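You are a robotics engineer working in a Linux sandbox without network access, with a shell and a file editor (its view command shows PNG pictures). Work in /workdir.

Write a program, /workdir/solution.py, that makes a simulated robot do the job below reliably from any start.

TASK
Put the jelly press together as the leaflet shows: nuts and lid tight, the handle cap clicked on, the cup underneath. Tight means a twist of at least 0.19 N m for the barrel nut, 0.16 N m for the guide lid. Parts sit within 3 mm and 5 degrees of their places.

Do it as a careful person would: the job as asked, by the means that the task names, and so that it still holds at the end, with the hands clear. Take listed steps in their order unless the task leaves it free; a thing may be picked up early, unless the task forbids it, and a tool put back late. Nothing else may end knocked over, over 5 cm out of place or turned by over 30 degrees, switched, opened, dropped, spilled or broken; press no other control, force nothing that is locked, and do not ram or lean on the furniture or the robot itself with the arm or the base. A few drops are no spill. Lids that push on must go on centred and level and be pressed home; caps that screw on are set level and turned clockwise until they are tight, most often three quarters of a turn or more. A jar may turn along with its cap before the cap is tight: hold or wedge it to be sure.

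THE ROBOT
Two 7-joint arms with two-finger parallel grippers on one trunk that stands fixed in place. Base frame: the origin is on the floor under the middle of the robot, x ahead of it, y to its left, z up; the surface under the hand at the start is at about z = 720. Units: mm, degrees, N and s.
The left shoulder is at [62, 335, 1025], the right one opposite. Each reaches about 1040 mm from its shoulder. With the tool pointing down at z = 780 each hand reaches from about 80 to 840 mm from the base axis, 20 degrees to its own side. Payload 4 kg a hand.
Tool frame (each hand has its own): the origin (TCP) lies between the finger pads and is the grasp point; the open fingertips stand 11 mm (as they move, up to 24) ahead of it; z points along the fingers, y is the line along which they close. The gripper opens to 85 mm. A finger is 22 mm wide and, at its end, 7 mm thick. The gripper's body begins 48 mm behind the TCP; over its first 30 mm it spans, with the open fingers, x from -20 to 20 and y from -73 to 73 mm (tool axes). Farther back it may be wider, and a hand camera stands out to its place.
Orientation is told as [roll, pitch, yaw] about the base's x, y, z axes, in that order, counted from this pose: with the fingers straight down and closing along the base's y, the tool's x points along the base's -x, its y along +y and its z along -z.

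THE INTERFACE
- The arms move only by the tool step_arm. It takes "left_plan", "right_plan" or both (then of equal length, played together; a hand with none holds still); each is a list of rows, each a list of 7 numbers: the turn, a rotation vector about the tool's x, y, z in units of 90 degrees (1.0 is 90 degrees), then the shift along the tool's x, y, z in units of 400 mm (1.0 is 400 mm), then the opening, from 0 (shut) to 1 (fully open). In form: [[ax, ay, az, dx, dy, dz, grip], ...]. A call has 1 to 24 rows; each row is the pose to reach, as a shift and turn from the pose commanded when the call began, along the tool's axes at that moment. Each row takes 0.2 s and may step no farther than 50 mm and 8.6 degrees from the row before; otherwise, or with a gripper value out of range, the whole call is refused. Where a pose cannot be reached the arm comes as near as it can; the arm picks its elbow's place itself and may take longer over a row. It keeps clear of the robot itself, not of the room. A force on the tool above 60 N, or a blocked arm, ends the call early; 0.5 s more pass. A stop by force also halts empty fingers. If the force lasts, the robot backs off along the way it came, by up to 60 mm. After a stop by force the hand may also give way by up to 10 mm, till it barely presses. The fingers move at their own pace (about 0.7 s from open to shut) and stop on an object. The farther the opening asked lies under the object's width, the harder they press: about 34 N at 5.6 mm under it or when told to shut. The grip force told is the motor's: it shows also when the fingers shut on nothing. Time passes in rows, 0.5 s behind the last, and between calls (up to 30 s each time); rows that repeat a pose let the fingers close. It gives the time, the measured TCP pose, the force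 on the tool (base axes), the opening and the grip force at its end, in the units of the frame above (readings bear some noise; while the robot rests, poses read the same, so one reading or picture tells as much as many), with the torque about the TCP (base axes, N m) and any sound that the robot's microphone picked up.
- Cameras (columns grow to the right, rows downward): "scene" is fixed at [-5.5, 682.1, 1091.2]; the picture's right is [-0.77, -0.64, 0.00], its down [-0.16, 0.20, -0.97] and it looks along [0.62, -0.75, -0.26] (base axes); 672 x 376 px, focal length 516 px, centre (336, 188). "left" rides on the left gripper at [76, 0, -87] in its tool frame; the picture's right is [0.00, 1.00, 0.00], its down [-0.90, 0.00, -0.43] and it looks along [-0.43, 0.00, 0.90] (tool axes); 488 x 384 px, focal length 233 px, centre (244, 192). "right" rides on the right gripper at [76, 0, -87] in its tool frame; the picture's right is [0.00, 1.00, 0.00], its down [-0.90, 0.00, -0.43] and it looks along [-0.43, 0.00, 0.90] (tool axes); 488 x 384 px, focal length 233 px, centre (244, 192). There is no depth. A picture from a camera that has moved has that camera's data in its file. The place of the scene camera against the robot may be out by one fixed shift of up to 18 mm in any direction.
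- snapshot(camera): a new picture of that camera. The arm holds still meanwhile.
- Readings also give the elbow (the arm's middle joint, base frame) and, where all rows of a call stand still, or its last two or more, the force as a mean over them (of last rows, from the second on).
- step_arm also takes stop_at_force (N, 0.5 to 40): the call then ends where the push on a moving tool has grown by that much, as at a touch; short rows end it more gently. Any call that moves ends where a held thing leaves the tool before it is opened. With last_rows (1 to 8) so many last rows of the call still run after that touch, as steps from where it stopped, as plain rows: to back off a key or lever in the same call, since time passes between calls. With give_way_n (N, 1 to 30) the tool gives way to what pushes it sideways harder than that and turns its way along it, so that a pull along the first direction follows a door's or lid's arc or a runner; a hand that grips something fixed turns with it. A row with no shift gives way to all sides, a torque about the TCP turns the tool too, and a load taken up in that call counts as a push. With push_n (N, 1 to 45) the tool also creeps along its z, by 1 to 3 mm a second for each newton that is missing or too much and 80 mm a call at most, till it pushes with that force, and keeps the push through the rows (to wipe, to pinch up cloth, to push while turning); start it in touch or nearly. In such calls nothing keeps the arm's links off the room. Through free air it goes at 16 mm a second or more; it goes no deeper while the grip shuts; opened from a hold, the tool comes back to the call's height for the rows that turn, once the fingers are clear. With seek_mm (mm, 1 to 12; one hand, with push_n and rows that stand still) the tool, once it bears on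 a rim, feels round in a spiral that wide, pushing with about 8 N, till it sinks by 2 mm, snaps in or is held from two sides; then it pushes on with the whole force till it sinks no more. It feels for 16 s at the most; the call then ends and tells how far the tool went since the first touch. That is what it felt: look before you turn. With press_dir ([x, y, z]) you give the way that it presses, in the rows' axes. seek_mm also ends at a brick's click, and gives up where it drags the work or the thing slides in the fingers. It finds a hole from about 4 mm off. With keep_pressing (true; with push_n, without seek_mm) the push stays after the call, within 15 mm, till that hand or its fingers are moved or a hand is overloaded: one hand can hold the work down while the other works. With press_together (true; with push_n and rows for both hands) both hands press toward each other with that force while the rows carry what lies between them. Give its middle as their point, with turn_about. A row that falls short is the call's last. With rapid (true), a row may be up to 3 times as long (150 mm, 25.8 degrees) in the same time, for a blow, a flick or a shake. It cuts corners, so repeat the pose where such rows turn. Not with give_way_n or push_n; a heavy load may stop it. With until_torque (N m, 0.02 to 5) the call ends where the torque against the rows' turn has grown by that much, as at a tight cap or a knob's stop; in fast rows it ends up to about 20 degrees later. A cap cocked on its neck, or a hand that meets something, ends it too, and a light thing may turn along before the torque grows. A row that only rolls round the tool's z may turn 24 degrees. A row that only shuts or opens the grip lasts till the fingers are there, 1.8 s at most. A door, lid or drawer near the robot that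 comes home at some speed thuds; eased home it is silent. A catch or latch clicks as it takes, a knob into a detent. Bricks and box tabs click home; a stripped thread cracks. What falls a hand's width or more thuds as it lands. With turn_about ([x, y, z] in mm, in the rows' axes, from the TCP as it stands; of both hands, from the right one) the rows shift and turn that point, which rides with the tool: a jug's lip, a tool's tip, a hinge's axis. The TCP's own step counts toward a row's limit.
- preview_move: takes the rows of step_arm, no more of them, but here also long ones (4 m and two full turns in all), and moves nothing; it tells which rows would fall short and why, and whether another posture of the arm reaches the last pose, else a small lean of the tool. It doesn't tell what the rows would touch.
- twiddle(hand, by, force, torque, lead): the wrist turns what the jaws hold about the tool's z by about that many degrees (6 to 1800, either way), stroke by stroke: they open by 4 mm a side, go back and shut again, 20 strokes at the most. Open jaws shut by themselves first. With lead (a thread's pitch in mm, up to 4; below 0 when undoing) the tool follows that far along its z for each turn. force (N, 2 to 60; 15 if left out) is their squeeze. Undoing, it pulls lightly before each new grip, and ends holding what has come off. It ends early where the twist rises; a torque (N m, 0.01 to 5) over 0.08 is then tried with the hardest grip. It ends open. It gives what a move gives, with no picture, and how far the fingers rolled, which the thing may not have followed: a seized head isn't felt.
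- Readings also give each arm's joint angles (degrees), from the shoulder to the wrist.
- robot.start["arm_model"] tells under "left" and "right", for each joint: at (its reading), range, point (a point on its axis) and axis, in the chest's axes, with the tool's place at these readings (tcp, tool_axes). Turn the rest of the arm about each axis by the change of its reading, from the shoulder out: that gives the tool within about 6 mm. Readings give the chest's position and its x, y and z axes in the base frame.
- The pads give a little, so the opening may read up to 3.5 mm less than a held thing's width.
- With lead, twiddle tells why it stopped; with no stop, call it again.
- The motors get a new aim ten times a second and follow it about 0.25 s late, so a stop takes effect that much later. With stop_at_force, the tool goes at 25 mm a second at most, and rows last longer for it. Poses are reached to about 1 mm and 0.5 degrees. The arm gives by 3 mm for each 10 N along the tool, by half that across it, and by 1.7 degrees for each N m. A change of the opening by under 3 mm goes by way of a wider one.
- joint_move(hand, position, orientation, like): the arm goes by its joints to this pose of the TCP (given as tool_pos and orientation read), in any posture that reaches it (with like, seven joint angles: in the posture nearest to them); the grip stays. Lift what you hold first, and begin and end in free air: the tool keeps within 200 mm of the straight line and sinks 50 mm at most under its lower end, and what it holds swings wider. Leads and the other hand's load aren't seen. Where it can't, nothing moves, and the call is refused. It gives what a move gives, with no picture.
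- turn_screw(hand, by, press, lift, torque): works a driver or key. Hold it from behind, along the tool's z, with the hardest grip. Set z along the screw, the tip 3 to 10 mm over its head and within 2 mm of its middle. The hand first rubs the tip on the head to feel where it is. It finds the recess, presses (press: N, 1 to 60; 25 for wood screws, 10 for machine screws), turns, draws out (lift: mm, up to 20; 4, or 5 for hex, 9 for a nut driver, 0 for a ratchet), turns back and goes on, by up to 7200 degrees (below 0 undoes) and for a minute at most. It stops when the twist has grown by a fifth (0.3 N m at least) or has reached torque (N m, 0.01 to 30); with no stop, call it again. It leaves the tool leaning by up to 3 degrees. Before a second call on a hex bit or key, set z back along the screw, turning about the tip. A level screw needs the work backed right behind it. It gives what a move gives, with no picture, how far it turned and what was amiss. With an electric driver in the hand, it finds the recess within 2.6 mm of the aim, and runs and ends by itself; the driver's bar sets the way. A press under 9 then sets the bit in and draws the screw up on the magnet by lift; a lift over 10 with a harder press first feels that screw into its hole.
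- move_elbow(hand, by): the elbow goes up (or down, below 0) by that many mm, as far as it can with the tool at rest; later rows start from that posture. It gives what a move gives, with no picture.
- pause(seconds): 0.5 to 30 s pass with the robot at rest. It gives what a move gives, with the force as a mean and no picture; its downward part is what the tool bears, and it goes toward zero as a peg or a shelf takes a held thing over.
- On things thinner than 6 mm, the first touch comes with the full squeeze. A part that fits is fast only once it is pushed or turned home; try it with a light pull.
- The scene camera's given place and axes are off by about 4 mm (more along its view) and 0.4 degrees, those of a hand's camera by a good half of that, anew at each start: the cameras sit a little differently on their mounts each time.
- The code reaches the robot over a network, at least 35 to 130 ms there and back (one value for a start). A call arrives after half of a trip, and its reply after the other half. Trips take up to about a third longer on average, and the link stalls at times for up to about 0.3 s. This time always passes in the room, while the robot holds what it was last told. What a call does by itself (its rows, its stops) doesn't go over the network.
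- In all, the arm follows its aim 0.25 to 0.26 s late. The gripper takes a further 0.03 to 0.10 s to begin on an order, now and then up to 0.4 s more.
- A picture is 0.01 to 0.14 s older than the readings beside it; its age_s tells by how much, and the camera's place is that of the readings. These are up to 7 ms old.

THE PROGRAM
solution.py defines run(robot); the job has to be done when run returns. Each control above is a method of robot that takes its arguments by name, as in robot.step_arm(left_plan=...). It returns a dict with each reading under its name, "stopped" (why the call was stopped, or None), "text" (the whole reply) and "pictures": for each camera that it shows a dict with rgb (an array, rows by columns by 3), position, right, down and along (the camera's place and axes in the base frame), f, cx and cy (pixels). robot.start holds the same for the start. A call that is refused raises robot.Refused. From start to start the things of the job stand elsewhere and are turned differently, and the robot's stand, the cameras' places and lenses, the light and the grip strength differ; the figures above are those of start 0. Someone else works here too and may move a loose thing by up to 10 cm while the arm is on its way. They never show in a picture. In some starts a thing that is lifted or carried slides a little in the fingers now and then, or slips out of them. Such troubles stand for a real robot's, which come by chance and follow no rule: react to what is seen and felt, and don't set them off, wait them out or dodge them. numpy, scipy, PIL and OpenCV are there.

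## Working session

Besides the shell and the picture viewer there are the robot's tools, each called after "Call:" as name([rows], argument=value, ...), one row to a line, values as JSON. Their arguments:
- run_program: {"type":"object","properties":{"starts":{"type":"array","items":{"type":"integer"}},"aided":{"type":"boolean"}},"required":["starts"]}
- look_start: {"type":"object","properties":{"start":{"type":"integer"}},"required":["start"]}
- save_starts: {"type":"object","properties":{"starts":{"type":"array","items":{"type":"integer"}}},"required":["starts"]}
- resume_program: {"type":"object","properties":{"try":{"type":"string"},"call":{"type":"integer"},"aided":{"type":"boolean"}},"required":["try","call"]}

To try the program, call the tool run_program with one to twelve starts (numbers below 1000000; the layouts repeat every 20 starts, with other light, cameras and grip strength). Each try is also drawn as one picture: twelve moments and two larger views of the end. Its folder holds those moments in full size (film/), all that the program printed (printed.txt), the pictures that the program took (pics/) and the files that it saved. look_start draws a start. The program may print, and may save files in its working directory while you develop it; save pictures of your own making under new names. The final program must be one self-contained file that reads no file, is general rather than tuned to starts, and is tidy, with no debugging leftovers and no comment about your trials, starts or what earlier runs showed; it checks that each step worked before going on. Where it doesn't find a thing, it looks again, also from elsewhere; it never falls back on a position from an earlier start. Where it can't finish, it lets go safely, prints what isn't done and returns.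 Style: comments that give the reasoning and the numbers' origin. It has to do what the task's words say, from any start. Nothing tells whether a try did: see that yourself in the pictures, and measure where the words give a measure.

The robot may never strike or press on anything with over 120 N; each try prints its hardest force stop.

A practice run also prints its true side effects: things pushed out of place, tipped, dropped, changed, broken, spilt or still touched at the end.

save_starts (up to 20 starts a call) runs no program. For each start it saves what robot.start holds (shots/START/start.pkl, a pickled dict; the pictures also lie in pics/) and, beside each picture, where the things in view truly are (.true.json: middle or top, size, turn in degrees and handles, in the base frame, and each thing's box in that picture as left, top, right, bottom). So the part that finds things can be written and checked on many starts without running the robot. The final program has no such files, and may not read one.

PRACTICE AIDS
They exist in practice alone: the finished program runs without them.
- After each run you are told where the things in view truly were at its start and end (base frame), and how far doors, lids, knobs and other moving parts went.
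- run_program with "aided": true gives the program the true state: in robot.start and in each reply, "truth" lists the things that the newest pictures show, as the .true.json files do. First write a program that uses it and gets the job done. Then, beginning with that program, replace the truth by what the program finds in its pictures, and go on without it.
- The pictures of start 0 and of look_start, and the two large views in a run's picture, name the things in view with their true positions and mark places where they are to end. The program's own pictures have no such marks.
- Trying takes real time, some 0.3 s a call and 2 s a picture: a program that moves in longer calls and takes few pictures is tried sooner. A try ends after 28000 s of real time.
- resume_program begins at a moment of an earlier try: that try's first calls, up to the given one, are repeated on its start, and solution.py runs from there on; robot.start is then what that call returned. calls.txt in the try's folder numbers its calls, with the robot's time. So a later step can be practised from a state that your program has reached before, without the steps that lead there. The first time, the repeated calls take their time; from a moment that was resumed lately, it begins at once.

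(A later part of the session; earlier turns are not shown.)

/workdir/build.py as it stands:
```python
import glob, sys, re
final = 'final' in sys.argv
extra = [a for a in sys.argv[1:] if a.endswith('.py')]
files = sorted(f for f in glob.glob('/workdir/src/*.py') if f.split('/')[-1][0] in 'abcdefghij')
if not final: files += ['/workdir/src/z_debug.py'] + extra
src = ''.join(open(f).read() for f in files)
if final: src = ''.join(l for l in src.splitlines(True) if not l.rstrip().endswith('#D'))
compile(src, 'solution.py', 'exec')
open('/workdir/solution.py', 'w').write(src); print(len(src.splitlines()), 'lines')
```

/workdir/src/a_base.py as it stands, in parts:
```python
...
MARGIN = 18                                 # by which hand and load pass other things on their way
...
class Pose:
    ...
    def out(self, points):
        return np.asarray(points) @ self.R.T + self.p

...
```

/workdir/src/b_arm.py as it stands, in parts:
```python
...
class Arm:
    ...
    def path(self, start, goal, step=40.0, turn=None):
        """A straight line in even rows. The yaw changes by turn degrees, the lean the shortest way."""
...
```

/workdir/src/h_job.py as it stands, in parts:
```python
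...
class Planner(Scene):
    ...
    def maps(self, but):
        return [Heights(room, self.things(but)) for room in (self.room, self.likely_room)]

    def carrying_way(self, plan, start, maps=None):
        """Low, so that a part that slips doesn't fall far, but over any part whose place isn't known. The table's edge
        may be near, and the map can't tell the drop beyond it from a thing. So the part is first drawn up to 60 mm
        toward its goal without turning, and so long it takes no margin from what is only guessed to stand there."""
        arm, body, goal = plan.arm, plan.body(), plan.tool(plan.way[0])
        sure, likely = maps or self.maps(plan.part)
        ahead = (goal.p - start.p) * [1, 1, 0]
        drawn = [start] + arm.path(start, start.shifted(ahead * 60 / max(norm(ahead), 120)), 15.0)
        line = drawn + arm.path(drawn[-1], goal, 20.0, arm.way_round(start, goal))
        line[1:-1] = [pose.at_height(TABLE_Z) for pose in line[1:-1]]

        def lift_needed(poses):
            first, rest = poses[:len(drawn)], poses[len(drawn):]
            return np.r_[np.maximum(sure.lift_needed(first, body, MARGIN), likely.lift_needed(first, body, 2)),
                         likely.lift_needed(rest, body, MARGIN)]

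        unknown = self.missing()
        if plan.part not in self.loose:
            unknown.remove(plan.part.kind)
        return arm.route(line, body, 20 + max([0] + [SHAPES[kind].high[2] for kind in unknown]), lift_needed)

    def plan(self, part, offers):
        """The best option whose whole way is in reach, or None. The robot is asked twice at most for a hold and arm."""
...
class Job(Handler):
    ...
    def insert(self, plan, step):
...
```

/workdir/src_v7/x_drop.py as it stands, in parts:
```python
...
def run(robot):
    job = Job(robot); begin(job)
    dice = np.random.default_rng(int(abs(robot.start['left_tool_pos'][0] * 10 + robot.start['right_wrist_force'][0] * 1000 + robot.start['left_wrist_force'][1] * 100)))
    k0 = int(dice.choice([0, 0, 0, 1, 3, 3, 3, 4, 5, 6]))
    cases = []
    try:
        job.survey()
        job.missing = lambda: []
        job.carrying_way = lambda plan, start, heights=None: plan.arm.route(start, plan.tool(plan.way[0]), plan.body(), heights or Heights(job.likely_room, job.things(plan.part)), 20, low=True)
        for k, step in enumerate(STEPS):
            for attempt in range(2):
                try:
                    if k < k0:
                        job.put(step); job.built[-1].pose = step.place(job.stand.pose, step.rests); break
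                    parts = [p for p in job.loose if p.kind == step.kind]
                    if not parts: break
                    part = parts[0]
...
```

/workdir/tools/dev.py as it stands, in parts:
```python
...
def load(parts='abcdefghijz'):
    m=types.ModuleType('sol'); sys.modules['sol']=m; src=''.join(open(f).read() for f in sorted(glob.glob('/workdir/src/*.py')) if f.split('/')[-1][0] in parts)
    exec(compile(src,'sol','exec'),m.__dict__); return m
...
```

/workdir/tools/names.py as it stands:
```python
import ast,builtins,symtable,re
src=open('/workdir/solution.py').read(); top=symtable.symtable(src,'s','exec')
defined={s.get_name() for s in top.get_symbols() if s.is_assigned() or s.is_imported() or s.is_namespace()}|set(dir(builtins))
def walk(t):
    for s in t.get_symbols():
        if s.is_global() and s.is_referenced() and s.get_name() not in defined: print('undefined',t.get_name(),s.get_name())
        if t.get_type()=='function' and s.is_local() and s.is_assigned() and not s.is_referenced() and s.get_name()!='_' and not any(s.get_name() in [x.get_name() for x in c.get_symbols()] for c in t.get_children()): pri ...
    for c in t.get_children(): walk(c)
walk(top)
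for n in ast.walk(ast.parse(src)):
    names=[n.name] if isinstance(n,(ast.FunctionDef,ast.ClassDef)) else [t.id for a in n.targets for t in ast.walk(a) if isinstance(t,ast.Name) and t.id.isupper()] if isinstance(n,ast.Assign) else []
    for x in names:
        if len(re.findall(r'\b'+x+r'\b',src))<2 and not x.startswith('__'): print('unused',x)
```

View /workdir/view/a.png

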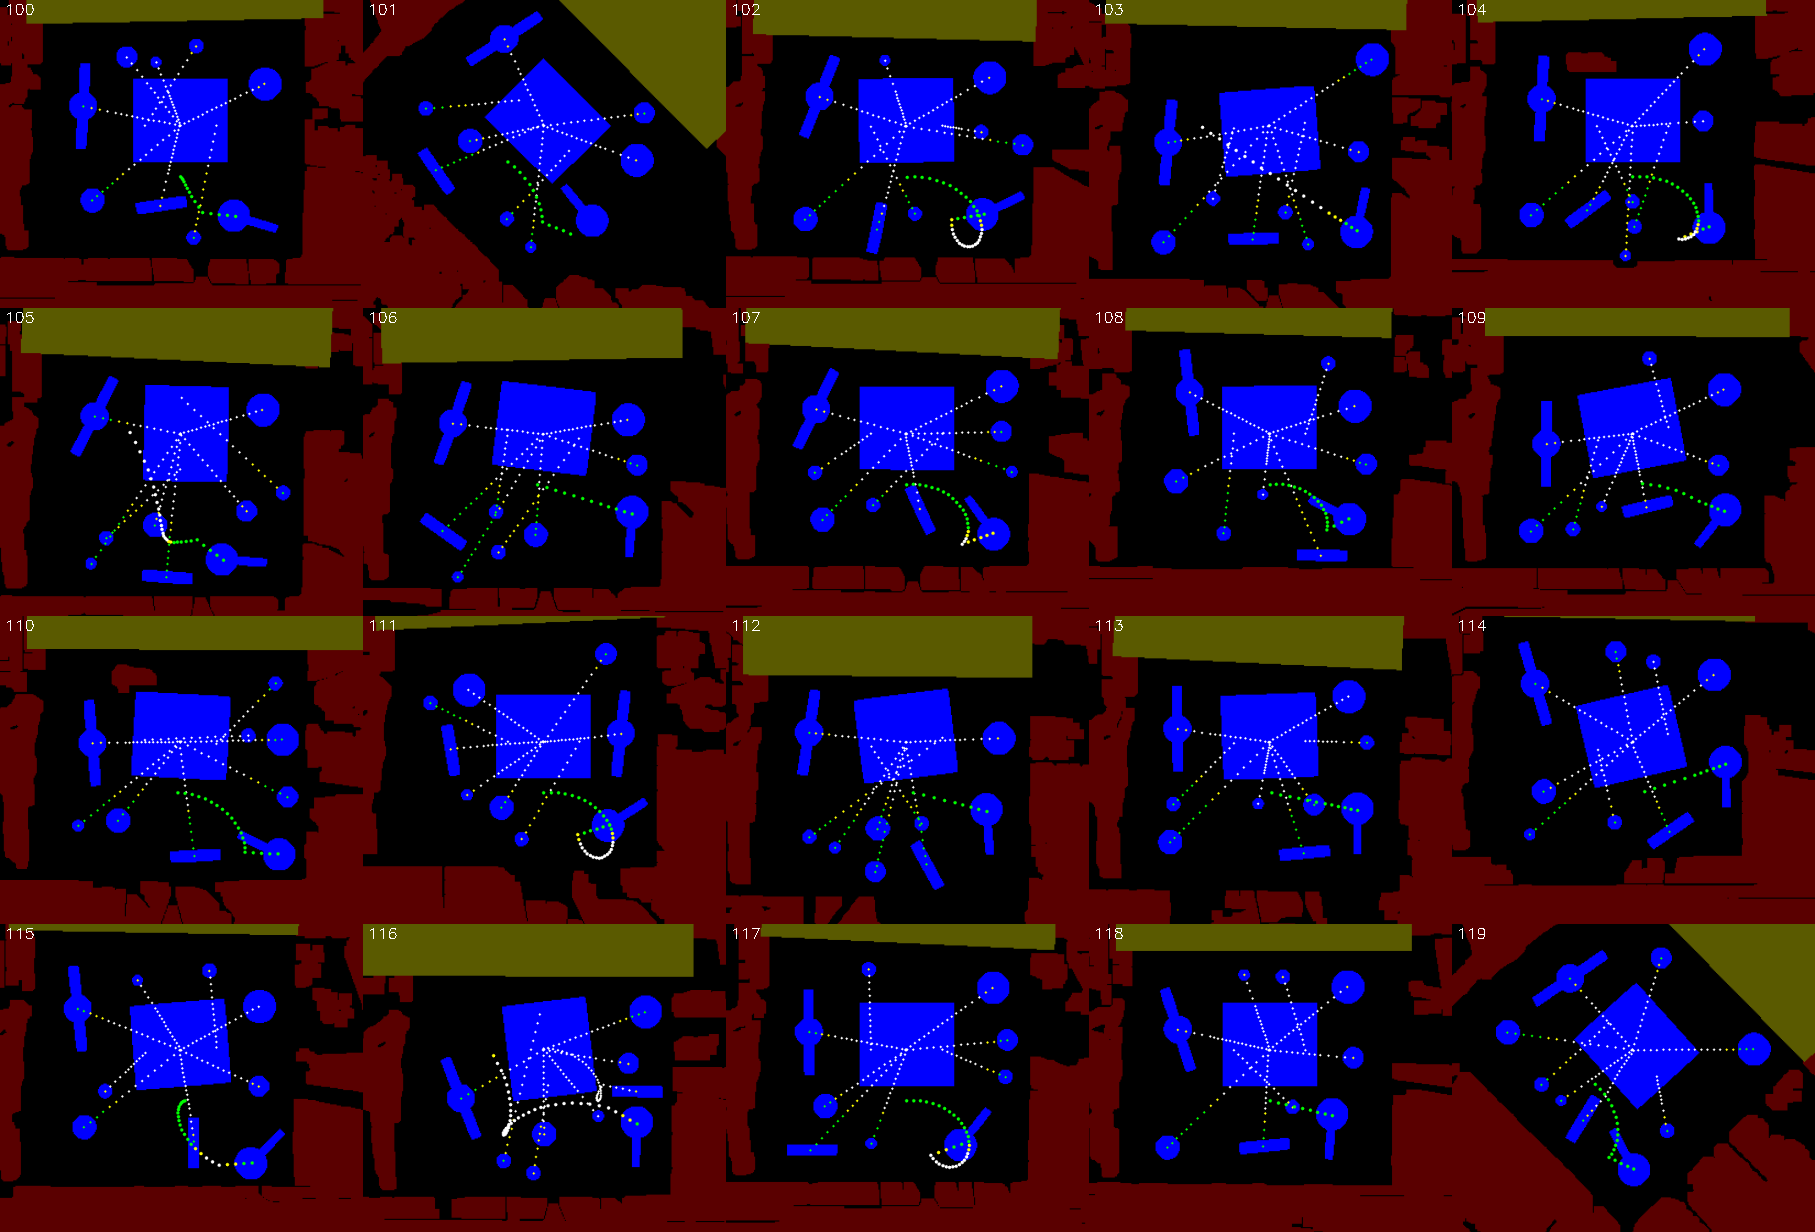

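```bash
cd /workdir; export OMP_NUM_THREADS=1 OPENBLAS_NUM_THREADS=1; python3 - <<'E'
import sys
sys.path.insert(0,'tools'); from sub import sub
sub('h_job.py',('''        ahead = (goal.p - start.p) * [1, 1, 0]
''','''        ahead = (plan.way[0].p - start.out(plan.in_hand.p)) * [1, 1, 0]
'''),('''        toward its goal without turning, and so long it takes no margin from what is only guessed to stand there."""
''','''        toward its goal without turning; meanwhile an upright one needs only 2 mm from what is just guessed at."""
'''),('''            first, rest = poses[:len(drawn)], poses[len(drawn):]
            return np.r_[np.maximum(sure.lift_needed(first, body, MARGIN), likely.lift_needed(first, body, 2)),
                         likely.lift_needed(rest, body, MARGIN)]
''','''            lift, first = likely.lift_needed(poses, body, MARGIN), poses[:len(drawn)]
            if not plan.part.fallen:
                lift[:len(drawn)] = np.maximum(sure.lift_needed(first, body, MARGIN), likely.lift_needed(first, body, 2))
            return lift
'''))
sub('x_drop.py',('job.carrying_way = lambda','job.unused_way = lambda'))
E
awk 'length>120 && !/#D$/' src/[a-h]*.py; sed -n 75,103p src/h_job.py; cat tools/monte.py; grep -n "0, -90" -B4 -A2 src/f_parts.py
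```

```text
                lift[:len(drawn)] = np.maximum(sure.lift_needed(first, body, MARGIN), likely.lift_needed(first, body, 2))

    def maps(self, but):
        return [Heights(room, self.things(but)) for room in (self.room, self.likely_room)]

    def carrying_way(self, plan, start, maps=None):
        """Low, so that a part that slips doesn't fall far, but over any part whose place isn't known. The table's edge
        may be near, and the map can't tell the drop beyond it from a thing. So the part is first drawn up to 60 mm
        toward its goal without turning; meanwhile an upright one needs only 2 mm from what is just guessed at."""
        arm, body, goal = plan.arm, plan.body(), plan.tool(plan.way[0])
        sure, likely = maps or self.maps(plan.part)
        ahead = (plan.way[0].p - start.out(plan.in_hand.p)) * [1, 1, 0]
        drawn = [start] + arm.path(start, start.shifted(ahead * 60 / max(norm(ahead), 120)), 15.0)
        line = drawn + arm.path(drawn[-1], goal, 20.0, arm.way_round(start, goal))
        line[1:-1] = [pose.at_height(TABLE_Z) for pose in line[1:-1]]

        def lift_needed(poses):
            lift, first = likely.lift_needed(poses, body, MARGIN), poses[:len(drawn)]
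            if not plan.part.fallen:
                lift[:len(drawn)] = np.maximum(sure.lift_needed(first, body, MARGIN), likely.lift_needed(first, body, 2))
            return lift

        unknown = self.missing()
        if plan.part not in self.loose:
            unknown.remove(plan.part.kind)
        return arm.route(line, body, 20 + max([0] + [SHAPES[kind].high[2] for kind in unknown]), lift_needed)

    def plan(self, part, offers):
        """The best option whose whole way is in reach, or None. The robot is asked twice at most for a hold and arm."""
        maps, asked = self.maps(part), []
"""offline planning for random lying poses on the real maps: monte.py kind count [seed]"""
import sys; sys.path.insert(0,'/workdir/tools')
from replan import *
def one(a):
    s,kind,k=a; job,r=job_at(f'023_start{s}',12); rng=np.random.default_rng(1000*s+k); t0=time.time()
    n=[i for i,st in enumerate(S.STEPS) if st.kind==kind][0]; step=S.STEPS[n]
    for st in S.STEPS[:n]:
        job.loose.remove([p for p in job.loose if p.kind==st.kind][0]); job.built.append(S.Thing(st.kind,st.place(job.stand.pose)))
    part=[p for p in job.loose if p.kind==kind][0]; home=part.pose.p; H=S.Heights(job.likely_room,job.things(part))
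    rests=[x for x in S.FALLEN[kind] if x[0]<100] if rng.random()<.85 else S.FALLEN[kind]
    while True:
        xy=home+rng.random()*(job.stand.pose.p-home)+rng.normal(0,60,3); lean,spin=rests[rng.integers(len(rests))]
        part.pose=S.resting(kind,S.about('z',rng.random()*360)@S.about('x',lean)@S.about('z',spin),*xy[:2])
        if H.lift_needed([part.pose],part.shape.points,2)[0]<=0: break
    out=[]; start=part.middle[:2].round(); im=np.dstack([(job.likely_room.grid>0)*120,(job.room.grid>0)*120,(S.Heights(things=job.things()).grid>0)*255]).astype('u1')
    for u,v in job.room.cells(part.pose.out(part.shape.points[part.shape.points[:,2]>part.shape.high[2]-1])).astype(int): im[v,u]=(255,255,0)
    for _ in range(7):
        pl=next(filter(None,job.plans(part,step)),None)
        if not pl: out.append('NONE'); break
        g=pl.tool(pl.part.pose)
        if not pl.onto_table: out.append('PUT'); break
        hit=S.Heights(job.likely_room).clearance([g],S.hand_points(pl.hold.opening))[0]==0
        pl.part.pose=pl.way[0].raised(-10)
        out.append('%s%s%s %.0f>%.0f;'%(pl.part.kind,'' if job.wary else '(bold)','HIT'*int(hit),np.degrees(np.arccos(-g.R[2,2])),np.degrees(np.arccos(pl.part.pose.R[2,2].clip(-1,1)))))
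    print(s,k,lean,start,*out,'%.0fs'%(time.time()-t0),flush=True)
    if out[-1]!='PUT' or 'HIT' in ''.join(out):
        im=np.ascontiguousarray(im[200:500,100:400].transpose(1,0,2)[::-1,::-1]); cv2.putText(im,f'{s} {k}',(5,20),0,.6,(255,255,255)); return im
if __name__=='__main__':
    k0=int(sys.argv[3]) if len(sys.argv)>3 else 0
    with Pool(2) as pool: ims=[i for i in pool.map(one,[(s,sys.argv[1],k) for s in (0,1,2,3,4,5,7,9,11,12,13,14) for k in range(k0,k0+int(sys.argv[2]))],1) if i is not None]
    if ims: sheet(ims,4)
146-        if self.kind == 'cup':
147-            # From the front or a side, between the rails' top (21.5) and the barrel's underside (72 less its own
148-            # 41.5), to 4 mm before the stop at the back.
149-            return [[stand @ upright(x, y, self.entry + 4), stand @ upright(0, -4, self.entry + 4)]
150:                    for x, y in ((0, -90), (122, -4), (-122, -4))]
151-        return [[stand @ upright(self.x, 0, self.entry + 3, yaw)] for yaw in range(0, 360, REPEATS.get(self.kind, 20))]
152-
```

```bash
cd /workdir; export OMP_NUM_THREADS=1 OPENBLAS_NUM_THREADS=1; python3 - <<'E'
import sys
sys.path.insert(0,'tools'); from sub import sub
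sub('h_job.py',('''            lift, first = likely.lift_needed(poses, body, MARGIN), poses[:len(drawn)]
            if not plan.part.fallen:
                lift[:len(drawn)] = np.maximum(sure.lift_needed(first, body, MARGIN), likely.lift_needed(first, body, 2))
            return lift
''','''            lift, first = likely.lift_needed(poses, body, MARGIN), slice(len(drawn))
            if not plan.part.fallen:
                lift[first] = np.maximum(sure.lift_needed(poses, body, MARGIN), likely.lift_needed(poses, body, 2))[first]
            return lift
'''.replace('''                lift[first] = np.maximum(sure.lift_needed(poses, body, MARGIN), likely.lift_needed(poses, body, 2))[first]
''','''                lift[first] = np.maximum(sure.lift_needed(poses[first], body, MARGIN),
                                         likely.lift_needed(poses[first], body, 2))
''')),('''    def maps(self, but):
''','''    def maps(self, but):
        """The heights of what surely stands there, and of that with what is likely to."""
'''))
sub('f_parts.py',('''            # 41.5), to 4 mm before the stop at the back.
''','''            # 41.5), to 4 mm before the stop at the back. The front way starts so far out that the cup can come low.
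'''))
E
python3 tools/routes.py | sed -E 's/^([0-9]+).*(cup[LR].*)/\1 \2/' | sort | tr '\n' ';'; echo
for k in basket cup; do timeout 270 python3 tools/monte.py $k 2 > /tmp/new_$k.txt; echo $k $(grep -c PUT /tmp/new_$k.txt) of $(wc -l < /tmp/new_$k.txt); grep -v PUT /tmp/new_$k.txt; done
```

```text
100 cupL h19/29 n16;101 cupR h19/113 n15;102 cupR h31/113 OUT-1 n38;103 cupL h19/213 n20;104 cupR h19/130 n30;105 cupL h19/160 n31;106 cupL h19/29 n13;107 cupR h101/117 n25;108 cupR h32/58 n22;109 cupR h19/29 n12;110 cupR h19/29 n21;111 cupR h31/130 OUT-3 n38;112 cupL h19/29 n9;113 cupL h19/29 n11;114 cupL h27/113 n10;115 cupL h36/36 n23;116 cupL h38/136 n43;117 cupR h21/130 n35;118 cupL h19/29 n8;119 cupR h19/55 n19;
basket 24 of 24
cup 22 of 24
3 1 180 [476. -94.] cup 37>90; NONE 28s
14 1 180 [ 461. -179.] cup 15>180; cup 45>90; NONE 38s
```

```bash
cd /workdir; export OMP_NUM_THREADS=1 OPENBLAS_NUM_THREADS=1; sed -i "s#glob.glob('/workdir/src/\*.py')#glob.glob('/workdir/'+__import__('os').environ.get('SRC','src')+'/*.py')#" tools/dev.py; SRC=src_v7 timeout 270 python3 tools/monte.py cup 2 > /tmp/old_cup.txt; grep -c PUT /tmp/old_cup.txt; grep -v PUT /tmp/old_cup.txt; timeout 270 python3 tools/monte.py barrel 1 > /tmp/new_barrel.txt;  echo barrel $(grep -c PUT /tmp/new_barrel.txt) of $(wc -l < /tmp/new_barrel.txt); grep -v PUT /tmp/new_barrel.txt; python3 build.py final; python3 tools/names.py | grep -v "unused local"; awk 'length>120' solution.py | wc -l
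```

```text
22
3 1 180 [476. -94.] cup 37>90; NONE 26s
14 1 180 [ 461. -179.] cup 15>180; cup 45>90; NONE 39s
barrel 12 of 12
1901 lines
unused run
0
```

```bash
cd /workdir; rm -rf src_v8; cp -r src src_v8; cp solution.py old/solution_v8_final.py
```

```text
(no output)
```

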